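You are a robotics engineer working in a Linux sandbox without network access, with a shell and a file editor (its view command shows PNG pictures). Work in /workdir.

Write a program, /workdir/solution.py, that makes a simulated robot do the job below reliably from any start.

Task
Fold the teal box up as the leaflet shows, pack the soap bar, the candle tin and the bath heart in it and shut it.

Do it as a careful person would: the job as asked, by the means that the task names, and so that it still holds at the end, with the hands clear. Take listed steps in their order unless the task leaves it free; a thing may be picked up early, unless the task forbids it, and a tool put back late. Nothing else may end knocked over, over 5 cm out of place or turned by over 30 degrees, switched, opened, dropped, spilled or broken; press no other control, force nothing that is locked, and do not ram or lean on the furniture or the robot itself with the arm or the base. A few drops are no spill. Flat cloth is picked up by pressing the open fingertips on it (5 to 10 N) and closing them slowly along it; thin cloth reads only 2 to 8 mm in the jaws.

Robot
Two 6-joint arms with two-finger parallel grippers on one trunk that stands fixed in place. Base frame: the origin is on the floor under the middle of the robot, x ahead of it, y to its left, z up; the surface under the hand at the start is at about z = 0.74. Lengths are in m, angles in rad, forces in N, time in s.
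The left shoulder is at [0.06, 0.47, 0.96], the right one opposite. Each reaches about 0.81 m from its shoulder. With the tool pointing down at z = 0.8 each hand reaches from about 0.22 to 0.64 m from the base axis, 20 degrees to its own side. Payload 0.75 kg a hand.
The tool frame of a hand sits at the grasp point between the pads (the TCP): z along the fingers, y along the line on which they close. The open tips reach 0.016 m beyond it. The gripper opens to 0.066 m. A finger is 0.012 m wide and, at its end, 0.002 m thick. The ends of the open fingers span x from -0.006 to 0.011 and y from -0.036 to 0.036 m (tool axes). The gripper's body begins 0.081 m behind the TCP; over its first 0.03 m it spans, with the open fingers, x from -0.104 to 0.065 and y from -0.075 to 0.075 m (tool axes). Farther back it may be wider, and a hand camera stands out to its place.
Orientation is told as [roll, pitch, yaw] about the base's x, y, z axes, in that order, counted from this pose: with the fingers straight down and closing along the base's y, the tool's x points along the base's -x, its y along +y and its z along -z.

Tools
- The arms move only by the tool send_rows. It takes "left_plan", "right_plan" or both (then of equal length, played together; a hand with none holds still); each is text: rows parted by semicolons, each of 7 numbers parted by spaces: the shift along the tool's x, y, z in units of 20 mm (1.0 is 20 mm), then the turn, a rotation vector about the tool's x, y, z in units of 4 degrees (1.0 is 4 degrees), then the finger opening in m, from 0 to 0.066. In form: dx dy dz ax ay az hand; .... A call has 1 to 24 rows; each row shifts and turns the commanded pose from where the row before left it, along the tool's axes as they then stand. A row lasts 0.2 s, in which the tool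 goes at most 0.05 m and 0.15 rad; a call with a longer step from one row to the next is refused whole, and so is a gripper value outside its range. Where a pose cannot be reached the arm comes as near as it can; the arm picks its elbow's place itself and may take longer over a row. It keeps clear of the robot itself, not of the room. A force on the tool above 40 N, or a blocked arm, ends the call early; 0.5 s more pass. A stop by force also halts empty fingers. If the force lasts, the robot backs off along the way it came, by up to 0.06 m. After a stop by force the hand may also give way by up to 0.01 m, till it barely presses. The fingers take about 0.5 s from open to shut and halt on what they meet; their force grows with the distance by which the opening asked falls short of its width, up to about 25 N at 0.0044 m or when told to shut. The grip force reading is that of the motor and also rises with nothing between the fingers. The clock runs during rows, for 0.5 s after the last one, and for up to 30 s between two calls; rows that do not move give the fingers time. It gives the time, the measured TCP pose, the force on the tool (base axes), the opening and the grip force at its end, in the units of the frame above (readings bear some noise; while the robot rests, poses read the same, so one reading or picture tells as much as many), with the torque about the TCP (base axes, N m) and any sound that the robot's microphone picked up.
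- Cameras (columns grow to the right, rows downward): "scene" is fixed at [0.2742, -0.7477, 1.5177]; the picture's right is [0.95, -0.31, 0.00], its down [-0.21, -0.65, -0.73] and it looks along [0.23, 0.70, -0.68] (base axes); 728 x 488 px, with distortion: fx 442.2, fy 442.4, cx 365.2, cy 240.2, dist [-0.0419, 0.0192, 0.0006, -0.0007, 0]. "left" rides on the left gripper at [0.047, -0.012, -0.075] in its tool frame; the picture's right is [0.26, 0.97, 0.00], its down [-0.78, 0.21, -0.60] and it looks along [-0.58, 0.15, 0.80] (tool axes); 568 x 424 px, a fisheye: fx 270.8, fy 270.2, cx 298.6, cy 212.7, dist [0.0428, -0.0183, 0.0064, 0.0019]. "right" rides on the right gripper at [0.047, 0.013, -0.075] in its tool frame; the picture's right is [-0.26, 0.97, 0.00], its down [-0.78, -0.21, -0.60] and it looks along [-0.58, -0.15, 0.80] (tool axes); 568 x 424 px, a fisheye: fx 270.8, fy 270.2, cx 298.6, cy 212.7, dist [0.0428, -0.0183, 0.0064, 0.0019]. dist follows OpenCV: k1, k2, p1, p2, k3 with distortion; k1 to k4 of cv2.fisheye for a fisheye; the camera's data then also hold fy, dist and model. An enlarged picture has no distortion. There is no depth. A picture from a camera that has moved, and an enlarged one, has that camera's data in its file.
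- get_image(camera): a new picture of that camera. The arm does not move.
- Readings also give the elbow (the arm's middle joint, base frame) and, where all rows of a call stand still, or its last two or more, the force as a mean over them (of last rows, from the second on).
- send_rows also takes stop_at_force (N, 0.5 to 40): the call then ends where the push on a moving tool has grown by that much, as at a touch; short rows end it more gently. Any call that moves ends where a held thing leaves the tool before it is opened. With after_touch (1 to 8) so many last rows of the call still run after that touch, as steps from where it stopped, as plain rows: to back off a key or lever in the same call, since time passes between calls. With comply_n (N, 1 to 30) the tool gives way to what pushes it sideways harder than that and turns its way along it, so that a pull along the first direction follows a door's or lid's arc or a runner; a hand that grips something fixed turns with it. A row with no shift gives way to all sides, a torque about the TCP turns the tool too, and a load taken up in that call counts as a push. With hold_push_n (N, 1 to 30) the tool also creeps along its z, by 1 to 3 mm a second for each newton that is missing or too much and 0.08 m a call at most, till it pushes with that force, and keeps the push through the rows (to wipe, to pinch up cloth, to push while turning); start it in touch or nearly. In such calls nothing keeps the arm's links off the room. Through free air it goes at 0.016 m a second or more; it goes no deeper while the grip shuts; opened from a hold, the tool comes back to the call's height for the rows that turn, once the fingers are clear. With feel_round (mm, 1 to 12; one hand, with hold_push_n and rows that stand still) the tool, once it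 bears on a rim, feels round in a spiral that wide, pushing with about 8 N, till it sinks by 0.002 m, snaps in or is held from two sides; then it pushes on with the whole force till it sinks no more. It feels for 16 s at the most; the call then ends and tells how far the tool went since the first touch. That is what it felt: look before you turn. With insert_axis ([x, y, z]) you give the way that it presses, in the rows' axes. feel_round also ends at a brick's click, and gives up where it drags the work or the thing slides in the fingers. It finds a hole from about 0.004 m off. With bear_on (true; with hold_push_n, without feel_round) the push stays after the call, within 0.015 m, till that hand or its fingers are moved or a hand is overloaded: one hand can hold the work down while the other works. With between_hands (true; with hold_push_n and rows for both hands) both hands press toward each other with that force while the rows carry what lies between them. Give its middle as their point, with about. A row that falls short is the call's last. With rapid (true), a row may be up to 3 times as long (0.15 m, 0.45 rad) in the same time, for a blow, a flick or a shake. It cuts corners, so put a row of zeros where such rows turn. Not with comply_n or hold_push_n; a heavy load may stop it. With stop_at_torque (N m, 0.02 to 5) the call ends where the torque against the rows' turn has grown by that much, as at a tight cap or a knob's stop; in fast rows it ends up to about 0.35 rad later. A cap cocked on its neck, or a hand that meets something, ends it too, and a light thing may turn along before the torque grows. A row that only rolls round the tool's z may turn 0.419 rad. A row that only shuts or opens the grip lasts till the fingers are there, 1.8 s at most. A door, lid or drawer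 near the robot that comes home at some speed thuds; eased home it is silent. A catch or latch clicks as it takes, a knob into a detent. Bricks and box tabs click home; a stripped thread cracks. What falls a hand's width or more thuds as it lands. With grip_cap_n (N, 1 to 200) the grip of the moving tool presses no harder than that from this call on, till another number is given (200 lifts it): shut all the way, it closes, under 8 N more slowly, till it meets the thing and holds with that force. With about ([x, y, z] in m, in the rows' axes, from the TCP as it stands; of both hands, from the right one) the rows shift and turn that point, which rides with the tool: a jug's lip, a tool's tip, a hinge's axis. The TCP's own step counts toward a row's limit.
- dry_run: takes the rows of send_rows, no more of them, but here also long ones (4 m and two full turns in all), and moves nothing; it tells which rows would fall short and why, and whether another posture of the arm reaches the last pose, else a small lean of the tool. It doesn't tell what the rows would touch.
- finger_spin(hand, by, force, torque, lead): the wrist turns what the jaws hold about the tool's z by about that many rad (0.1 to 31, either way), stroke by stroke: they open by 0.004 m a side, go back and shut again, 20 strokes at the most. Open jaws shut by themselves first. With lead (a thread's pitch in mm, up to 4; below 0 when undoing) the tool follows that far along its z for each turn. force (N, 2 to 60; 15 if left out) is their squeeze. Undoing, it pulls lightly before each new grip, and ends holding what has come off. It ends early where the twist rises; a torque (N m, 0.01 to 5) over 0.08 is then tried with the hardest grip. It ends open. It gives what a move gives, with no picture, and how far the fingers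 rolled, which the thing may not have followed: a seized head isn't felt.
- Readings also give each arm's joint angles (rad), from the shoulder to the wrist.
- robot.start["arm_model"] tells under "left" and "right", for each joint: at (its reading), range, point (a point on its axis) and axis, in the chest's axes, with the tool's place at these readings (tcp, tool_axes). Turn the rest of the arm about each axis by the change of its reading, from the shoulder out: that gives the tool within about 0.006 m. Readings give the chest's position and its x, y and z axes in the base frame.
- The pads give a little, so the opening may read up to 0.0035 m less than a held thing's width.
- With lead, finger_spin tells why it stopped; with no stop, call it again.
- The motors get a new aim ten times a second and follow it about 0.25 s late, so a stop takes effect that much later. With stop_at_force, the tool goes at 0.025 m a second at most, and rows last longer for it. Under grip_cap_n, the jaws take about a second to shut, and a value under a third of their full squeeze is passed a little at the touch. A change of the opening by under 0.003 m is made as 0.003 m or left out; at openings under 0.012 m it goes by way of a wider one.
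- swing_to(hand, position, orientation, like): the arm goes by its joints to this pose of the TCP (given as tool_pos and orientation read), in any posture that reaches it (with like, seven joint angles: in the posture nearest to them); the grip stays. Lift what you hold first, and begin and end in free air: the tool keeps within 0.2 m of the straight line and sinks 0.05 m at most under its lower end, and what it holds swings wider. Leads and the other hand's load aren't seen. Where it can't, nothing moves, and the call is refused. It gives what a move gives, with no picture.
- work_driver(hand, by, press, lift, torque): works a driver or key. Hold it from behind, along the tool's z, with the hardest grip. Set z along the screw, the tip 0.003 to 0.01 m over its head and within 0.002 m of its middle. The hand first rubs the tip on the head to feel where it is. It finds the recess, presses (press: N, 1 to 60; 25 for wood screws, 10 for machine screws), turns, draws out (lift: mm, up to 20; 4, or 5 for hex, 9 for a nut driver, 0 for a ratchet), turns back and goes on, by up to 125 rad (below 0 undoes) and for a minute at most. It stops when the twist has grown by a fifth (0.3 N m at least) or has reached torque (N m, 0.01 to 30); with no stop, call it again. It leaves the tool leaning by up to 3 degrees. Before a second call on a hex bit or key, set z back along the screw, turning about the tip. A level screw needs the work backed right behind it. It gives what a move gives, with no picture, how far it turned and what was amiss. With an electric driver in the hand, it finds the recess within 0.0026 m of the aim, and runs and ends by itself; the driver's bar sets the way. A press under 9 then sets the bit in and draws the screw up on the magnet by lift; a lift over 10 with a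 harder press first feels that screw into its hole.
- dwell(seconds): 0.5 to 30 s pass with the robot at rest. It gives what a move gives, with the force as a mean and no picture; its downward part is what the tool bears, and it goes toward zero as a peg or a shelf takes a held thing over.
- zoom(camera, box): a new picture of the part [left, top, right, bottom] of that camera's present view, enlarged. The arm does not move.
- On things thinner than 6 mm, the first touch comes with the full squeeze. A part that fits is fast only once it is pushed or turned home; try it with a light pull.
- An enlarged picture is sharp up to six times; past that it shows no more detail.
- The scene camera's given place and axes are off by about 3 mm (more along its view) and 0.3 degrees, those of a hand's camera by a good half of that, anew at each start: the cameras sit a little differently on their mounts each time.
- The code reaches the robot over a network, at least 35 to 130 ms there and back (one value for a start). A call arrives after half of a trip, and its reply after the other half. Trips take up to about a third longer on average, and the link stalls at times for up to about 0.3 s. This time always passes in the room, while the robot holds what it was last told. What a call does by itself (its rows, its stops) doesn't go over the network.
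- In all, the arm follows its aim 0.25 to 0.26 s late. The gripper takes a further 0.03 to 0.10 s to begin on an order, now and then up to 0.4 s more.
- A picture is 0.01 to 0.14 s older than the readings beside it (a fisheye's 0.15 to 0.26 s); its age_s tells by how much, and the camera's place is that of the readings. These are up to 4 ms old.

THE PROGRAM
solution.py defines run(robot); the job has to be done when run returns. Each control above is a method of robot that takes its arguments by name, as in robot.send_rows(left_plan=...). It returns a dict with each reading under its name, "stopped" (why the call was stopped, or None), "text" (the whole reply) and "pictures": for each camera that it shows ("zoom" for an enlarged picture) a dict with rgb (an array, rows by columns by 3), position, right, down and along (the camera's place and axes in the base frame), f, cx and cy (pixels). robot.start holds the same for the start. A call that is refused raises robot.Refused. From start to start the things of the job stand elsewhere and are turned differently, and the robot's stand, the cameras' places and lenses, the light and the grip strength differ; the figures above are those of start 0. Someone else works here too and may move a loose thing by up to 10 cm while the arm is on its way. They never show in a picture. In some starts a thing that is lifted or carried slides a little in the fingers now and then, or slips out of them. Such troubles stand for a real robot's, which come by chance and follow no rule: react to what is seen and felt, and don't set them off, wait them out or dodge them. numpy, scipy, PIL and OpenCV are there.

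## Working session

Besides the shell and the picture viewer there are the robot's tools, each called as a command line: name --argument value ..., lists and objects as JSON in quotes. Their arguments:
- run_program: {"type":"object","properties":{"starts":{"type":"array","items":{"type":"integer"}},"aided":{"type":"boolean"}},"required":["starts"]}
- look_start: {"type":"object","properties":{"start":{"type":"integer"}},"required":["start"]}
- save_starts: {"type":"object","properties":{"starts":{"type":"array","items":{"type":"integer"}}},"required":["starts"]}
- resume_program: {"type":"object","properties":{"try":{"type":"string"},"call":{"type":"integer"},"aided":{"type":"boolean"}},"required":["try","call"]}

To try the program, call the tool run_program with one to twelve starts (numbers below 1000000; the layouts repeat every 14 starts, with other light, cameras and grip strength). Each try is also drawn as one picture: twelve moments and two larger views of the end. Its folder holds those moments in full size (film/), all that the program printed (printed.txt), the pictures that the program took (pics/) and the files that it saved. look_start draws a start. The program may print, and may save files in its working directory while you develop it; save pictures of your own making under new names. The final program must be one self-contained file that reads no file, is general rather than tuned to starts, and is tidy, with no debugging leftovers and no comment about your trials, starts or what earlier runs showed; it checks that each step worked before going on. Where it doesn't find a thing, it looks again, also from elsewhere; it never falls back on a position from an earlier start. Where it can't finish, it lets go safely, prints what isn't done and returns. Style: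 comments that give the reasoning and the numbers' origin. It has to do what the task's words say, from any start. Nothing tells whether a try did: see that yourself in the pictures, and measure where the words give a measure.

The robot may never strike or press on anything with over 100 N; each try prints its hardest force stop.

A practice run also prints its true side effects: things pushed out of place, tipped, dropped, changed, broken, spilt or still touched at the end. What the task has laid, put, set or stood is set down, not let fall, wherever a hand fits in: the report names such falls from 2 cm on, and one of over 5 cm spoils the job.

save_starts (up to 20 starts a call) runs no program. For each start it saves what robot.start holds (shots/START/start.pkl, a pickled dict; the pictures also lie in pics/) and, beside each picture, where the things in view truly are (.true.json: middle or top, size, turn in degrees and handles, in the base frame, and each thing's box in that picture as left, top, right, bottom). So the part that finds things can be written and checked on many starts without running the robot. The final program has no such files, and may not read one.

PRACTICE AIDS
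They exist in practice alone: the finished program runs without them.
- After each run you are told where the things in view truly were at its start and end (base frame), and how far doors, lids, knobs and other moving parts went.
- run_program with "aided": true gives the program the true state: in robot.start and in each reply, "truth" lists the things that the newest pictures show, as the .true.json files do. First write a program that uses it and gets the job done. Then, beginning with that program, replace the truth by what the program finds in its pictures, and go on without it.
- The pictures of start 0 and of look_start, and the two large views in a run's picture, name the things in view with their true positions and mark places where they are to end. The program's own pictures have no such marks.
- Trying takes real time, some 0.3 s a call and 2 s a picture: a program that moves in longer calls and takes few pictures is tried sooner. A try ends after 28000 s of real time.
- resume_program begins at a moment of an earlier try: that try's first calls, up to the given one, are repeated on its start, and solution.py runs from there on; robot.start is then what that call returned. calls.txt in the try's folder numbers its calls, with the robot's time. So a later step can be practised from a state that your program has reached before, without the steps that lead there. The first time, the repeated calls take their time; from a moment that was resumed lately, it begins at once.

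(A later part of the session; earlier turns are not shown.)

resume_program --try "047_start4" --call 185 --aided true

```text
start 4: the program ran to its end; ended at 842 s after 311 calls; force stops 0; side effects: gift tin was dropped, not set down; picture: runs/048_start4/film.png
truly, at the start (base frame, m): teal box middle [0.368, -0.004, 0.741], turned 178.0 degrees; soap bar middle [0.3, 0.245, 0.752], turned 112.0 degrees; teal box inside top [0.368, -0.006, 0.743], turned 178.0 degrees; candle tin middle [0.528, -0.404, 0.753], turned 135.0 degrees; bath heart middle [0.546, 0.358, 0.751], turned 119.0 degrees; teal box back wall middle [0.364, -0.121, 0.741], turned to -0.0 degrees (shut 90.0, open 0.0); teal box right back ear middle [0.252, -0.117, 0.741], turned to 0.0 degrees (shut 90.0, open 0.0); teal box right side middle [0.256, 0.0, 0.741], turned to 0.0 degrees (shut 90.0, open 0.0); teal box left back ear middle [0.476, -0.124, 0.741], turned to 0.0 degrees (shut 90.0, open 0.0); teal box lid middle [0.361, -0.233, 0.741], turned to 0.0 degrees (shut 90.0, open 0.0); teal box left side middle [0.48, -0.008, 0.741], turned to 0.0 degrees (shut 90.0, open 0.0); teal box right lid wing middle [0.259, -0.233, 0.741], turned to 0.0 degrees (shut 90.0, open 0.0); teal box inner wall middle [0.374, 0.171, 0.741], turned to 0.0 degrees (shut 90.0, open 0.0); teal box wall top middle [0.373, 0.142, 0.741], turned to -0.0 degrees (shut 90.0, open 0.0); teal box right front ear middle [0.26, 0.117, 0.741], turned to -0.0 degrees (shut 90.0, open 0.0); teal box front wall middle [0.372, 0.113, 0.741], turned to -0.0 degrees (shut 90.0, open 0.0)
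truly, at the end (base frame, m): teal box middle [0.385, 0.178, 0.741], turned 175.0 degrees; soap bar middle [0.416, 0.145, 0.755], turned -5.0 degrees; teal box inside top [0.385, 0.176, 0.743], turned 175.0 degrees; candle tin middle [0.417, -0.29, 0.753], turned -61.0 degrees; bath heart middle [0.386, 0.208, 0.754], turned -5.0 degrees; teal box wall top middle [0.393, 0.266, 0.792], turned to 94.6 degrees (shut 90.0, open 0.0); teal box lid flap middle [0.361, -0.082, 0.898], turned to 70.5 degrees (shut 90.0, open 0.0); teal box inner wall middle [0.392, 0.262, 0.767], turned to 84.6 degrees (shut 90.0, open 0.0); teal box right side middle [0.299, 0.186, 0.767], turned to 91.4 degrees (shut 90.0, open 0.0); teal box front wall middle [0.393, 0.269, 0.767], turned to 89.5 degrees (shut 90.0, open 0.0); teal box left side middle [0.471, 0.17, 0.767], turned to 90.1 degrees (shut 90.0, open 0.0); teal box right back ear middle [0.32, 0.097, 0.766], turned to 94.3 degrees (shut 90.0, open 0.0); teal box left back ear middle [0.435, 0.087, 0.767], turned to 93.2 degrees (shut 90.0, open 0.0); teal box right lid wing middle [0.287, -0.006, 0.841], turned to 94.4 degrees (shut 90.0, open 0.0); teal box back wall middle [0.375, 0.065, 0.755], turned to 31.5 degrees (shut 90.0, open 0.0); teal box lid middle [0.367, -0.023, 0.823], turned to 8.2 degrees (shut 90.0, open 0.0)
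truly, parts that move: teal box back wall turns from 90 (shut) to 0 (open) degrees: -0 at the start, -0.1 to 77.3 on the way, 31.5 at the end; teal box right back ear turns from 90 (shut) to 0 (open) degrees: 0 at the start, -70.8 to 172 on the way, 94.3 at the end; teal box right side turns from 90 (shut) to 0 (open) degrees: 0 at the start, 0 to 158.5 on the way, 91.4 at the end; teal box left back ear turns from 90 (shut) to 0 (open) degrees: 0 at the start, -71.1 to 172 on the way, 93.2 at the end; teal box lid turns from 90 (shut) to 0 (open) degrees: 0 at the start, 0 to 24.7 on the way, 8.2 at the end; teal box left side turns from 90 (shut) to 0 (open) degrees: 0 at the start, 0 to 158.7 on the way, 90.1 at the end; teal box right lid wing turns from 90 (shut) to 0 (open) degrees: 0 at the start, 0 to 172 on the way, 94.4 at the end; teal box inner wall turns from 90 (shut) to 0 (open) degrees: 0 at the start, 0 to 109.2 on the way, 84.6 at the end
```

```bash
cd /workdir; ./L 170 | grep -v plan
```

```text
sense [369.1  12. ] -178.3
gripped #194 l [  66 -246    3] F [0 0 4] w 49.7 sq 9
down    #200 l [ -22 -406    5] F [0 0 1] w 49.7 sq 10
sense [369.1  12. ] -178.3
rolled  #216 l [   0 -180   39] F [-6 10 34] w 53.5 sq 8 top 7.9
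sense [370.    8.7] -178.7 inner 18
raised  #228 l [ 46 -89  45] F [-2  7  2] w 65.9 sq 0 front 90.5 top 1.2 inner 19.9
ready   #230 l [  47 -168   58] F [-2  1  1] w 44.0 sq 0 front 45.9 top 1.2 inner 19.9
roll    #233 l [ 52 -66  70] F [-2  4  7] w 44.3 sq 1 front 90.6 top 18.8 inner 44.3
roll    #235 l [ 51 -60  53] F [1 2 4] w 41.6 sq 1 front 90.6 top 51.6 inner 51.1
roll    #237 l [ 53 -57  34] F [-1  2  4] w 34.3 sq 1 front 90.5 top 79.9 inner 53.0
roll    #239 l [ 51 -66  23] F [-6 10  8] w 23.8 sq 5 front 90.5 top 97.2 inner 58.1
low     #241 l [ 47 -63  15] F [-3  4  8] w 26.2 sq 4 front 90.5 top 97.6 inner 59.3
pinch   #243 l [ 47 -71  15] F [-2 -1  3] w 18.6 sq 26 front 88.8 top 82.5 inner 83.6
drag    #245 l [ 47 -81  14] F [-1 -2 16] w 8.1 sq 32 front 89.9 top 71.0 inner 109.1
  [246] heard: click, click
ease    #247 l [ 47 -81  13] F [-2 -2  7] w 8.9 sq 9 front 89.6 top 80.3 inner 100.1
light   #249 l [ 47 -81  13] F [-1 -2  2] w 8.9 sq 9 front 89.6 top 80.3 inner 100.1
open    #251 l [ 42 -71  15] F [ 0 -2 -3] w 40.0 sq 0 front 89.5 top 80.2 inner 98.8
sense [367.8   1.7] -178.6 fearR 90
checkpoint d call 258
rolled  #268 r [113 240  30] F [-5 -5 28] w 48.3 sq 9 wingR 43.2
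sense [370.6   4.1] -178.5 wingR 20
swept   #281 r [ 50 227   7] F [-5 -3 12] w 64.5 sq 1 wingR 172.0
sense [367.5  12.2] -178.8 wingR 94
rolled  #297 r [-109  240   27] F [ 8  2 16] w 44.3 sq 0 wingL 12.5
sense [364.5  12.3] -179.7 wingL 12
rolled  #310 r [-112  239   28] F [ 8  4 16] w 46.2 sq 3 wingL 56.5
sense [362.4  12.1] 179.7 wingL 28 sideR 91
rolled  #323 r [-108  240   26] F [ 6  2 19] w 43.5 sq 0 wingL 66.8
sense [360.6  13. ] 179.2 wingL 34 bearL 93
swept   #335 r [-50 231   8] F [2 0 4] w 64.8 sq 1 wingL 169.4
sense [361.4  18.9] 176.9 wingL 92 sideL 90
checkpoint e call 342
rolled  #351 r [  0 347  30] F [-6 -5 31] w 47.8 sq 9 flap 43.7
sense [363.   21.1] 177.2 flap 19
swept   #362 r [ -1 295  28] F [ 0 -5  2] w 64.8 sq 2 flap 129.6
sense [360.3  28.2] 176.8 flap 69
checkpoint f call 368
pinch   #375 r [ -1 323  22] F [-2  1  1] w 2.2 sq 14 flap 67.9
lifted  #377 r [ -1 206 197] F [-4 -5 -1] w 2.2 sq 15 flap 69.8 lid 24.7 back 34.9
let go  #380 r [  2 304  92] F [ 1  2 -2] w 40.2 sq 0 flap 69.0 lid 7.5 back 10.1
sense [358.1  31.8] 177.1 lid 7 back 13
under   #392 r [  2 294  49] F [-3 -1  1] w 0.0 sq 26 back None lid 8.3 flap 68.9
lid 112 #394 r [ -2  37 196] F [-2 -4  1] w 0.0 sq 26 back None lid 23.4 flap 68.9
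sense [355.3  29.9] 177.2 inner 84 top 95 back 50
checkpoint g call 400
gripped #407 l [  -5 -388    4] F [ 1 -1  1] w 49.7 sq 10
down    #413 l [-35  21   8] F [0 0 0] w 49.7 sq 10
sense [355.3  29.9] 177.2
gripped #426 r [-193  425    3] F [3 0 0] w 51.3 sq 10
   travel 3 legs room -7
  [429] heard: thud
down    #434 r [42 22  8] F [0 0 0] w 0.0 sq 24
   travel 1 legs room -6
sense [355.3  29.9] 177.2
gripped #445 l [-170 -334    3] F [ 3 -1  2] w 47.5 sq 10
down    #451 l [  0 -42   9] F [-1 -1  0] w 47.5 sq 10
sense [355.3  29.9] 177.2
checkpoint h call 456
under   #462 r [ -1 172  79] F [-1 -1  1] w 0.0 sq 26 back None lid 6.8 flap 69.4
lid 150 #464 r [ 1 41 81] F [-3 -3  1] w 0.0 sq 26 back 77.3 lid 12.2 flap None
alone   #466 r [ 1 40 80] F [-2 -4  1] w 0.0 sq 26 back 74.0 lid 12.2 flap None wingL 91.9 wingR 94.4
{}
   travel 3 legs room 28
checkpoint j call 470
astride #472 l [ -2 -60 124] F [0 0 3] w 62.9 sq 0 back 70.2 lid 13.1 flap 124.3 wingL 91.9 wingR 94.4
backed  #475 r [ 1 91 41] F [-2 -3  2] w 0.0 sq 26 back 31.5 lid 8.4 flap 80.4 wingL 91.9 wingR 94.4
tuck    #477 l [  0 -68  93] F [ 2 -3 -1] w 51.8 sq 0 back 31.5 lid 8.4 flap 80.4 wingL 91.9 wingR 94.4
tuck    #479 l [  4 -46  87] F [-3  4  1] w 51.8 sq 0 back 31.5 lid 8.4 flap 80.4 wingL 91.9 wingR 94.4
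tuck    #481 l [  2 -47  80] F [-2  2  1] w 51.8 sq 0 back 31.5 lid 8.4 flap 80.4 wingL 91.9 wingR 94.4
tuck    #483 l [  4 -48  71] F [-2  2  0] w 51.8 sq 0 back 31.5 lid 8.4 flap 80.4 wingL 91.9 wingR 94.4
level   #485 l [  1 -63  55] F [-1  2  1] w 51.8 sq 0 back 31.5 lid 8.3 flap 80.4 wingL 91.9 wingR 94.4
pressed #488 l [  7 -72  36] F [1 0 1] w 51.8 sq 0 back 31.5 lid 8.3 flap 80.4 wingL 91.9 wingR 94.4
free    #490 l [  8 -73 115] F [-1  0 -2] w 51.8 sq 0 back 31.5 lid 8.3 flap 80.4 wingL 91.9 wingR 94.4
free    #492 r [  1 126  36] F [ 2  1 -2] w 0.0 sq 26 back 31.5 lid 8.2 flap 70.5 wingL 91.9 wingR 94.4
sense [379.5 146.7] 175.0 flap 70
```

```bash
cd /workdir && grep -E '^ *(42[4-9]|43[0-9]) ' runs/048_start4/calls.txt | cut -c1-200; head -3 runs/048_start4/calls.txt | cut -c1-200; ./L 200 | grep -A6 'plan carry right'; python3 - <<'E'
import cv2,glob,numpy as np,pickle
fs=sorted(glob.glob('runs/048_start4/v04[0-6]*.pkl')); print([x[16:-4] for x in fs])
ims=[]
for k in ('v0400_look_r','v0422_peek_r','v0438_look_r','v0438_look_l','v0455_look_l','v0456_look_r'):
    f=min(fs,key=lambda x:abs(int(x[17:21])-int(k[1:5]))+100*(x[21:-4]!=k[5:])); d=pickle.load(open(f,'rb')); im=cv2.imdecode(d['rgb'],1)[...,::-1].copy(); cv2.putText(im,f[16:-4],(3,16),0,0.55,(0,0,255),2); ims.append(cv2.resize(im,None,fx=.75,fy=.75,interpolation=cv2.INTER_AREA))
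cv2.imwrite('pics/s.png',np.vstack([np.hstack(ims[:3]),np.hstack(ims[3:])]))
E
```

```text
424 727.8 s send_rows
425 729.7 s send_rows
426 730.8 s dwell
427 732.2 s send_rows
428 736.6 s send_rows
429 741.0 s send_rows
430 746.2 s send_rows
431 746.3 s get_image
432 747.8 s send_rows
433 748.9 s send_rows
434 750.0 s dwell
435 751.2 s send_rows
436 752.4 s send_rows
437 757.6 s send_rows
438 757.7 s get_image
439 757.8 s get_image
1 0.1 s get_image
2 0.2 s get_image
3 0.4 s get_image
   plan carry right (array([-0.7,  0.7,  0. ]), 0, -1, 1) cost 0.00 {'fingers': 0.99}
gripped #426 r [-193  425    3] F [3 0 0] w 51.3 sq 10
   travel 3 legs room -7
  [429] heard: thud
down    #434 r [42 22  8] F [0 0 0] w 0.0 sq 24
   travel 1 legs room -6
sense [355.3  29.9] 177.2
['v0400_look_r', 'v0403_peek_l', 'v0410_peek_l', 'v0418_look_l', 'v0419_look_r', 'v0422_peek_r', 'v0431_peek_r', 'v0438_look_l', 'v0439_look_r', 'v0441_peek_l', 'v0448_peek_l', 'v0455_look_l', 'v0456_look_r', 'v0458_peek_l', 'v0459_peek_r', 'v0469_peek_l']
```

View /workdir/pics/s.png

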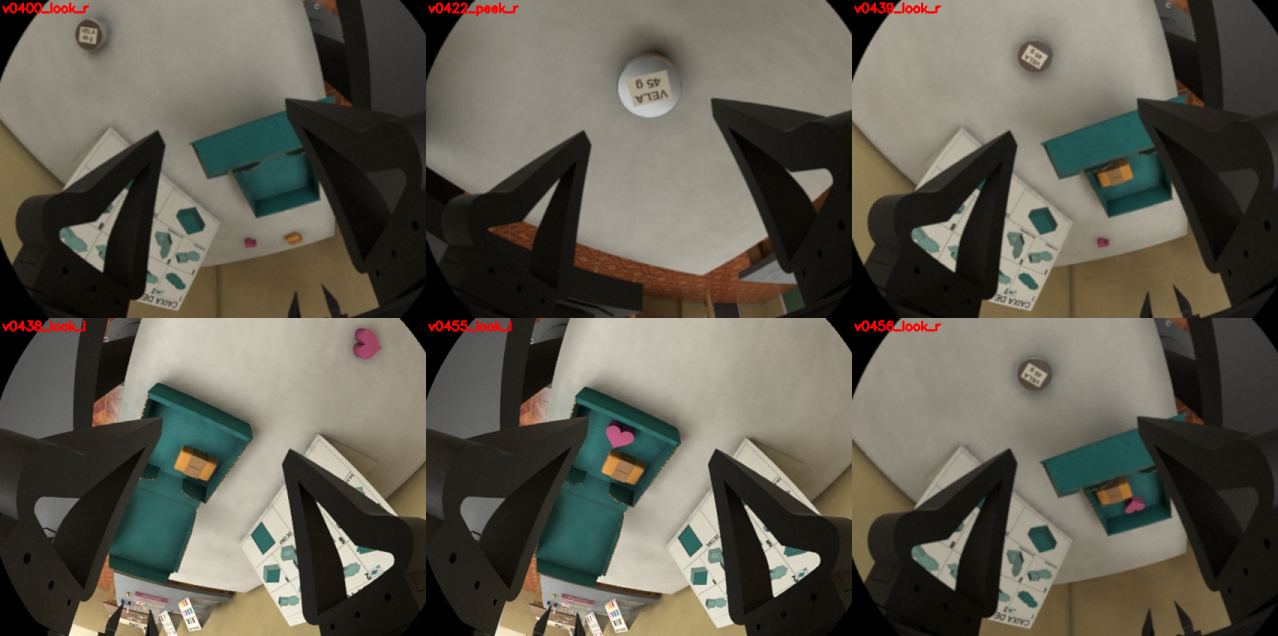

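```bash
cd /workdir && ls && wc -l src/*.py && cat build.py && cat src/base.py src/kin.py
```

```text
L
an1.py
an2.py
an3.py
an4.py
build.py
cal.pkl
exp
fake.py
fing.py
flatfit.py
hinges.py
lay.py
lay2.py
lib.py
ortho.py
pics
runs
sheet.py
shots
solution.py
src
start0
t1.py
   17 src/base.py
   58 src/cal.py
   77 src/dev.py
   44 src/kin.py
  261 src/ops.py
  104 src/plan.py
  110 src/rig.py
   72 src/vis.py
  743 total
import sys,base64,os
parts=['base','kin','vis','rig','cal']+[p for p in ('track','plan','ops') if os.path.exists(f'src/{p}.py')]+['dev']
s=''.join(open(f'src/{p}.py').read() for p in parts)
if len(sys.argv)>2: s+='STATE=%r\n'%base64.b64encode(open(sys.argv[2],'rb').read())
open('solution.py','w').write(s+open(sys.argv[1]).read())
compile(open('solution.py').read(),'solution.py','exec')
import numpy as np, pickle, cv2
from scipy.spatial.transform import Rotation as Rot
R0=np.diag([-1.,1.,-1.])
def rpy2R(o): return Rot.from_euler('xyz',o).as_matrix()@R0
def R2rpy(R): return Rot.from_matrix(R@R0).as_euler('xyz')
def expv(v): return Rot.from_rotvec(np.asarray(v,float)).as_matrix()
def logv(R): return Rot.from_matrix(R).as_rotvec()
def unit(v): v=np.asarray(v,float); return v/np.linalg.norm(v)
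def pose_of(r,h): return np.array(r[h+'_tool_pos'],float), rpy2R(r[h+'_orientation'])
def rows_between(a,b,n,w):
    (p,R),(q,S)=a,b
    rv=logv(R.T@S)/n; out=[]
    for i in range(n):
        Ri=R@expv(rv*i)
        out.append(np.r_[Ri.T@(q-p)/n/0.02, np.degrees(rv)/4, w])
    return out
def fmt(rows): return '; '.join(' '.join('%.5f'%x for x in r) for r in rows)
class Kin:
    """Kinematics of one arm from robot.start['arm_model'] (the dummy third joint is left out)."""
    USED=[0,1,3,4,5,6]
    def __init__(s,start,h):
        m=start['arm_model'][h]; A=np.array(start['chest axes']).T; c=np.array(start['chest position'])
        s.q0=np.array(m['at'])[s.USED]; s.range=np.array(m['range'])[s.USED]
        s.pt=np.array(m['point'])[s.USED]@A.T+c
        ax=np.array(m['axis'])[s.USED]@A.T; s.ax=ax/np.linalg.norm(ax,axis=1)[:,None]
        s.p0=A@np.array(m['tcp'])+c
        U,_,V=np.linalg.svd(A@np.array(m['tool_axes']).T); s.R0=U@V
        s.K=[np.array([[0,-a[2],a[1]],[a[2],0,-a[0]],[-a[1],a[0],0]]) for a in s.ax]
        s.K2=[k@k for k in s.K]
    def chain(s,q):
        R=np.eye(3); t=np.zeros(3); P=[]; A=[]
        for i in range(6):
            P.append(R@s.pt[i]+t); A.append(R@s.ax[i])
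            d=q[i]-s.q0[i]; E=np.eye(3)+np.sin(d)*s.K[i]+(1-np.cos(d))*s.K2[i]
            t=t+R@(s.pt[i]-E@s.pt[i]); R=R@E
        return R@s.p0+t,R@s.R0,np.array(P),np.array(A)
    def fk(s,q): return s.chain(q)[:2]
    def jac(s,q):
        p,R,P,A=s.chain(q)
        return p,R,np.vstack([np.cross(A,p-P).T,A.T])
    def ik(s,pose,q,it=30):
        q=np.array(q,float)
        for _ in range(it):
            p,R,J=s.jac(q); e=np.r_[pose[0]-p,0.2*logv(pose[1]@R.T)]; J[3:]*=0.2
            if np.linalg.norm(e)<2e-5: break
            d=np.linalg.solve(J.T@J+1e-5*np.eye(6),J.T@e)
            q=np.clip(q+d*min(1,0.4/np.abs(d).max()),s.range[:,0],s.range[:,1])
        return q,np.linalg.norm(e)
def joints_of(r,h): return np.array(r[h+'_joint angles'])[Kin.USED]
UPPER,FORE,WRIST,KINK=0.3058,0.300,0.200,0.1958
def posture(h,P,R):
    """Closed-form joint angles (elbow up, wrist bent down) for rows of tool poses; also elbow, wrist and stretch."""
    s=1. if h=='left' else -1.
    S=np.array([0.06,0.47*s,0.96]); W=P-WRIST*R[:,:,2]; d=W-S
    D=np.linalg.norm(d,axis=1); Dc=np.clip(D,0.1,UPPER+FORE-1e-5)
    head=np.arctan2(d[:,1],d[:,0]); phi=np.arctan2(np.hypot(d[:,0],d[:,1]),d[:,2])
    a1=phi-np.arccos((UPPER**2+Dc**2-FORE**2)/(2*UPPER*Dc)); a2=phi+np.arccos((FORE**2+Dc**2-UPPER**2)/(2*FORE*Dc))
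    M=np.einsum('nji,njk->nik',Rot.from_euler('ZY',np.c_[head,a2]).as_matrix(),R)
    q=np.c_[-s*head,a1-KINK,a2-a1+KINK,-s*np.arctan2(M[:,1,2],M[:,0,2]),np.arccos(np.clip(M[:,2,2],-1,1)),-s*np.arctan2(M[:,2,1],-M[:,2,0])]
    E=S+UPPER*np.c_[np.sin(a1)*np.cos(head),np.sin(a1)*np.sin(head),np.cos(a1)]
    return q,E,W,D
```

```bash
cd /workdir && cat src/vis.py src/rig.py
```

```text
def cam_of(pic): return np.array(pic['position'],float), np.array([pic['right'],pic['down'],pic['along']],float).T
def to_pixels(pic,X):
    """Points in the camera's axes -> pixels."""
    z=X[:,2]; d=pic.get('dist'); model=pic.get('model')
    if model=='fisheye':
        r=np.hypot(X[:,0],X[:,1])+1e-12; t=np.arctan2(r,z); t2=np.minimum(t,1.6)**2
        k=t*(1+t2*(d[0]+t2*(d[1]+t2*(d[2]+t2*d[3]))))/r; x,y=X[:,0]*k,X[:,1]*k
    else:
        z=np.maximum(z,1e-3); x,y=X[:,0]/z,X[:,1]/z
        if model=='radial':
            r2=np.minimum(x*x+y*y,2.); k=1+r2*(d[0]+r2*(d[1]+r2*d[4]))
            x,y=x*k+2*d[2]*x*y+d[3]*(r2+2*x*x),y*k+d[2]*(r2+2*y*y)+2*d[3]*x*y
    return np.c_[x*pic['f']+pic['cx'],y*pic.get('fy',pic['f'])+pic['cy']]
def project(pic,P,cam=None):
    c,R=cam or cam_of(pic)
    return to_pixels(pic,(np.atleast_2d(P)-c)@R)
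def to_rays(pic,px):
    px=np.atleast_2d(np.asarray(px,float))
    K=np.array([[pic['f'],0,pic['cx']],[0,pic.get('fy',pic['f']),pic['cy']],[0,0,1]])
    if pic.get('model')=='fisheye':
        m=(px-K[:2,2])/np.diag(K)[:2]; r=np.linalg.norm(m,axis=1)+1e-12; t=r.copy(); d=pic['dist']
        for _ in range(8): t=r/(1+t**2*(d[0]+t**2*(d[1]+t**2*(d[2]+t**2*d[3]))))
        return np.c_[m*(np.sin(t)/r)[:,None],np.cos(t)]
    m=cv2.undistortPoints(px[:,None],K,np.array(pic.get('dist',np.zeros(5)),float))[:,0]
    X=np.c_[m,np.ones(len(m))]
    return X/np.linalg.norm(X,axis=1)[:,None]
def on_plane(pic,px,z,cam=None):
    c,R=cam or cam_of(pic); d=to_rays(pic,px)@R.T
    return c+d*((z-c[2])/d[:,2])[:,None]

TABLE=0.74; HALF=0.0015
def _mirror(p): return [(-u,v) for u,v in p[::-1]]
def _sym(p): return p+_mirror(p)
PANELS={'floor':(None,None,None,_sym([(86.5,-91.5),(86.5,91.5)]))}
def _add(name,parent,at,out,poly): PANELS[name]=(parent,np.r_[at,0]/1000,np.cross(np.r_[out,0],[0,0,1.]),poly)
_add('front','floor',(0,-91.5),(0,-1),_sym([(87.5,-142.6),(87.5,-91.5)]))
_add('top','front',(0,-142.6),(0,-1),_sym([(83.5,-149.3),(83.5,-142.6)]))
_add('inner','top',(0,-149.3),(0,-1),_sym([(29.5,-197.3),(32,-200.3),(62,-200.3),(64.8,-197.3),(80.2,-197.3),(83.3,-149.3)]))
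_add('back','floor',(0,91.5),(0,1),_sym([(86.3,91.5),(86.3,142.6)]))
_add('lid','back',(0,142.6),(0,1),_sym([(81.9,142.6),(81.9,315.6)]))
_add('flap','lid',(0,315.6),(0,1),_sym([(76.5,315.6),(64.8,357.6)]))
for _s,_n in ((1,'R'),(-1,'L')):
    _m=(lambda p:p) if _s>0 else _mirror
    _add('side'+_n,'floor',(86.5*_s,0),(_s,0),_m([(86.5,-88.3),(136.8,-88.3),(136.8,88.3),(86.5,88.3)]))
    _add('fear'+_n,'side'+_n,(112*_s,-88.3),(0,-1),_m([(89.7,-146.8),(124.9,-146.8),(134.8,-127.3),(134.8,-88.3),(89.7,-88.3)]))
    _add('bear'+_n,'side'+_n,(112*_s,88.3),(0,1),_m([(89.7,88.3),(134.8,88.3),(134.8,126),(124.9,146),(89.7,146)]))
    _add('wing'+_n,'lid',(81.9*_s,229),(_s,0),_m([(81.9,148.3),(90.3,150.6),(98.8,156.3),(107.3,165.7),(115.8,179),(124.2,195.4),(124.2,291.2),(81.9,308)]))
POLY={n:np.c_[np.array(p[3],float)/1000,np.zeros(len(p[3]))] for n,p in PANELS.items()}
def box_frames(x,y,yaw,ang,z=TABLE+HALF):
    F={'floor':(np.array([x,y,z]),expv([0,0,yaw]))}
    for n,(par,at,ax,_) in PANELS.items():
        if par:
            t,R=F[par]; E=expv(ax*ang.get(n,0.)); F[n]=(t+R@(at-E@at),R@E)
    return F
def outline_samples(step=0.005):
    S=[]
    for n,P in POLY.items():
        for a,b in zip(P,np.roll(P,-1,0)):
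            L=np.linalg.norm(b-a)
            if L<0.008: continue
            k=max(1,int(L/step)); t=(b-a)/L
            for f in (np.arange(k)+0.5)/k: S.append((n,a+(b-a)*f,np.array([t[1],-t[0],0])))
    return np.array([s[0] for s in S]),np.array([s[1] for s in S]),np.array([s[2] for s in S])
def sample(img,px):
    sh=px.shape[:-1]; p=px.reshape(-1,1,2).astype(np.float32)
    n=len(p); w=int(np.ceil(n/1000)); q=np.zeros((w*1000,1,2),np.float32); q[:n]=p
    o=cv2.remap(img,q.reshape(w,1000,2),None,cv2.INTER_LINEAR,borderValue=np.nan)
    return o.reshape((w*1000,)+img.shape[2:])[:n].reshape(sh+img.shape[2:])
def colour_maps(pic):
    f=cv2.GaussianBlur(pic['rgb'].astype(np.float32),(0,0),0.7)
    diff=0.5*(f[...,1]+f[...,2])-f[...,0]; lum=f.mean(-1)
    return diff,lum
import re
STRICT=True
HANDS=('left','right')
FRICTION=np.radians([0.30,0.55,0.50,0.20,0.15,0.30])
STIFF=np.array([78.,240,245,42,75,20])
def blend(a,b,f): return a[0]+f*(b[0]-a[0]),a[1]@expv(f*logv(a[1].T@b[1]))
class Arm:
    def __init__(s,start,h):
        s.name=h; s.kin=Kin(start,h); s.off=np.zeros(6); s.mount=np.zeros(6)
        s.cmd=pose_of(start,h); s.q=s.kin.q0.copy(); s.qc=s.q.copy(); s.bias=np.zeros(6); s.dir=np.zeros(6)
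        s.grip=0.066; s.load=np.zeros(6); s.read(start); s.aim=s.q.copy()
    def read(s,r):
        s.pose=pose_of(r,s.name); s.q=s.kin.ik(s.pose,joints_of(r,s.name),4)[0]
        s.width=r[s.name+'_gripper_width']; s.force=np.array(r[s.name+'_contact_force']); s.squeeze=r[s.name+'_gripper_force']
    def tool(s): return s.kin.fk(s.q+s.off)
    def target(s): return s.kin.fk(s.aim+s.off)
    def lens(s,pic):
        """The camera's nominal place on the tool."""
        c,C=cam_of(pic); p,R=s.pose
        return R.T@(c-p),R.T@C
def hand_camera(tool,lens,mount):
    p,R=tool; return p+R@(lens[0]+mount[:3]),R@expv(mount[3:])@lens[1]
class Rig:
    def __init__(s,robot):
        s.robot=robot; s.arm={h:Arm(robot.start,h) for h in HANDS}; s.scene=np.zeros(6); s.n=0; s.time=0
    def call(s,name,**k):
        r=getattr(s.robot,name)(**k); s.n+=1
        odd=[l for l in r['text'].split('\n') if l and not l.startswith(('time:','left_','right_','chest','left joints allow','right joints allow','taken','stops so far'))]
        if odd and name not in ('zoom','dry_run'): log('  [%d]'%s.n,' | '.join(odd)[:400])
        s.clicks=getattr(s,'clicks',0)+sum(l.count('click') for l in odd if l.startswith('heard'))
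        if 'time' in r:
            s.time=r['time']
            for a in s.arm.values(): a.read(r)
        return r
    def picture(s,cam,box=None):
        r=s.call('get_image',camera=cam) if box is None else s.call('zoom',camera=cam,box=[int(v) for v in box])
        pic=dict(r['pictures'][cam if box is None else 'zoom']); pic['name']=cam; s.truth=r.get('truth')
        if cam!='scene': a=s.arm[cam]; pic['q']=a.q.copy(); pic['lens']=a.lens(pic); pic['width']=a.width
        pic['cam']=s.camera(pic)
        return pic
    def camera(s,pic):
        if pic['name']=='scene':
            c,C=cam_of(pic); return c+s.scene[:3],expv(s.scene[3:])@C
        a=s.arm[pic['name']]; return hand_camera(a.kin.fk(pic['q']+a.off),pic['lens'],a.mount)
    def move(s,speed=0.1,turn=0.55,learn=True,rest=0,fresh=(),cap=None,**paths):
        """paths: per hand a list of (position, rotation, opening) in the true base frame, played together."""
        for h,a in s.arm.items():
            if h not in paths and a.load.any(): paths[h]=[a.target()+(a.grip,a.load)]
        legs=max(len(p) for p in paths.values())
        way={}
        for h,p in paths.items():
            a=s.arm[h]
            if h in fresh: a.aim=a.q.copy()
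            w=[a.target()+(a.grip,a.load)]
            for x in list(p)+[p[-1]]*(legs-len(p)): w.append((np.asarray(x[0],float),x[1],x[2] if len(x)>2 and x[2] is not None else w[-1][2],x[3] if len(x)>3 else np.zeros(6)))
            way[h]=w
        steps={h:[] for h in way}
        for i in range(legs):
            n=max(int(np.ceil(max(np.linalg.norm(w[i+1][0]-w[i][0])/(speed*0.2),np.linalg.norm(logv(w[i][1].T@w[i+1][1]))/(turn*0.2),np.linalg.norm(w[i+1][3][:3]-w[i][3][:3])/6,1e-6))) for w in way.values())
            for h,w in way.items():
                steps[h]+=[blend(w[i],w[i+1],(k+1)/n)+tuple(w[i][j]+(w[i+1][j]-w[i][j])*(k+1)/n for j in (2,3)) for k in range(n)]
        rows={}; track={}
        for h,st in steps.items():
            a=s.arm[h]; q=a.aim; cmd=a.cmd; d=a.dir.copy(); at=(a.aim if a.load.any() else a.q).copy(); out=[]
            for p,R,w,load in st+[st[-1]]*rest:
                qt,e=a.kin.ik((p,R),q+a.off); q=qt-a.off
                if e>0.004: raise RuntimeError('%s hand cannot reach %s (%.3f)'%(h,np.round(p,3),e))
                moving=np.abs(q-at)>0.0006
                d=np.where(moving,np.sign(q-at),d); at=np.where(moving,q,at)
                qc=q+a.bias+FRICTION*d+a.kin.jac(qt)[2].T@load/STIFF; new=a.kin.fk(qc)
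                out.append((new,w,q,qc,d,load))
            track[h]=out
        todo=[{h:t[i] for h,t in track.items()} for i in range(len(next(iter(track.values()))))]
        while todo:
            # a change of direction makes the command jump across the dead band; split rows that grow too long
            seq=[]; last={h:s.arm[h].cmd for h in track}
            for row in todo:
                n=max(int(np.ceil(max(np.linalg.norm(x[0][0]-last[h][0])/0.048,np.linalg.norm(logv(last[h][1].T@x[0][1]))/0.145,1e-6))) for h,x in row.items())
                seq+=[{h:(blend(last[h],x[0],(k+1)/n),)+x[1:] for h,x in row.items()} for k in range(n)]
                last={h:x[0] for h,x in row.items()}
            size=int(np.ceil(len(seq)/np.ceil(len(seq)/24))); part,todo=seq[:size],seq[size:]; plans={}; q0={h:s.arm[h].q.copy() for h in track}
            for h in track:
                a=s.arm[h]; rows=[]
                for x in part:
                    rows+=rows_between(a.cmd,x[h][0],1,float(np.clip(x[h][1],0,0.066))); a.cmd,a.grip,a.aim,a.qc,a.dir,a.load=x[h]
                plans[h+'_plan']=fmt(rows)
            r=s.call('send_rows',**plans,**({'grip_cap_n':cap} if cap else {}))
            if r['stopped'] and 'left the tool' in r['stopped']:
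                log('   forces',[a.force for a in s.arm.values()])
                for a in s.arm.values(): a.cmd=a.pose
                todo=part[min(int(re.search(r'row (\d+)',r['stopped']).group(1)),len(part)-1):]+todo
            elif r['stopped'] or 'out of reach' in r['text']:
                if STRICT: raise SystemExit('stopped at call %d: %s'%(s.n,r['stopped']))
                for h in track:
                    a=s.arm[h]; a.cmd=a.pose; a.aim=a.q.copy(); a.qc=a.q.copy(); a.dir=np.zeros(6); a.load=np.zeros(6)
                return r
        for h in track:
            a=s.arm[h]
            if not a.load.any() and (learn is True or (learn and h in learn)):
                moved=np.abs(a.q-q0[h])>0.002
                a.bias=np.clip(a.bias+np.where(moved,0.6,0.4)*(a.aim-a.q),-0.03,0.03)
        return r
    def settle(s,tol=0.001,tries=4,**goals):
        for _ in range(tries):
            off={h:g for h,g in goals.items() if np.linalg.norm(s.arm[h].tool()[0]-g[0])>tol}
            if not off: break
            s.move(**{h:[g] for h,g in off.items()})
def aim(head,lean,roll=0.):
    """Tool rotation: fingers lean by `lean` from straight down towards the compass heading `head` (degrees)."""
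    return expv([0,0,np.radians(head)])@expv([0,-np.radians(lean),0])@R0@expv([0,0,np.radians(roll)])
```

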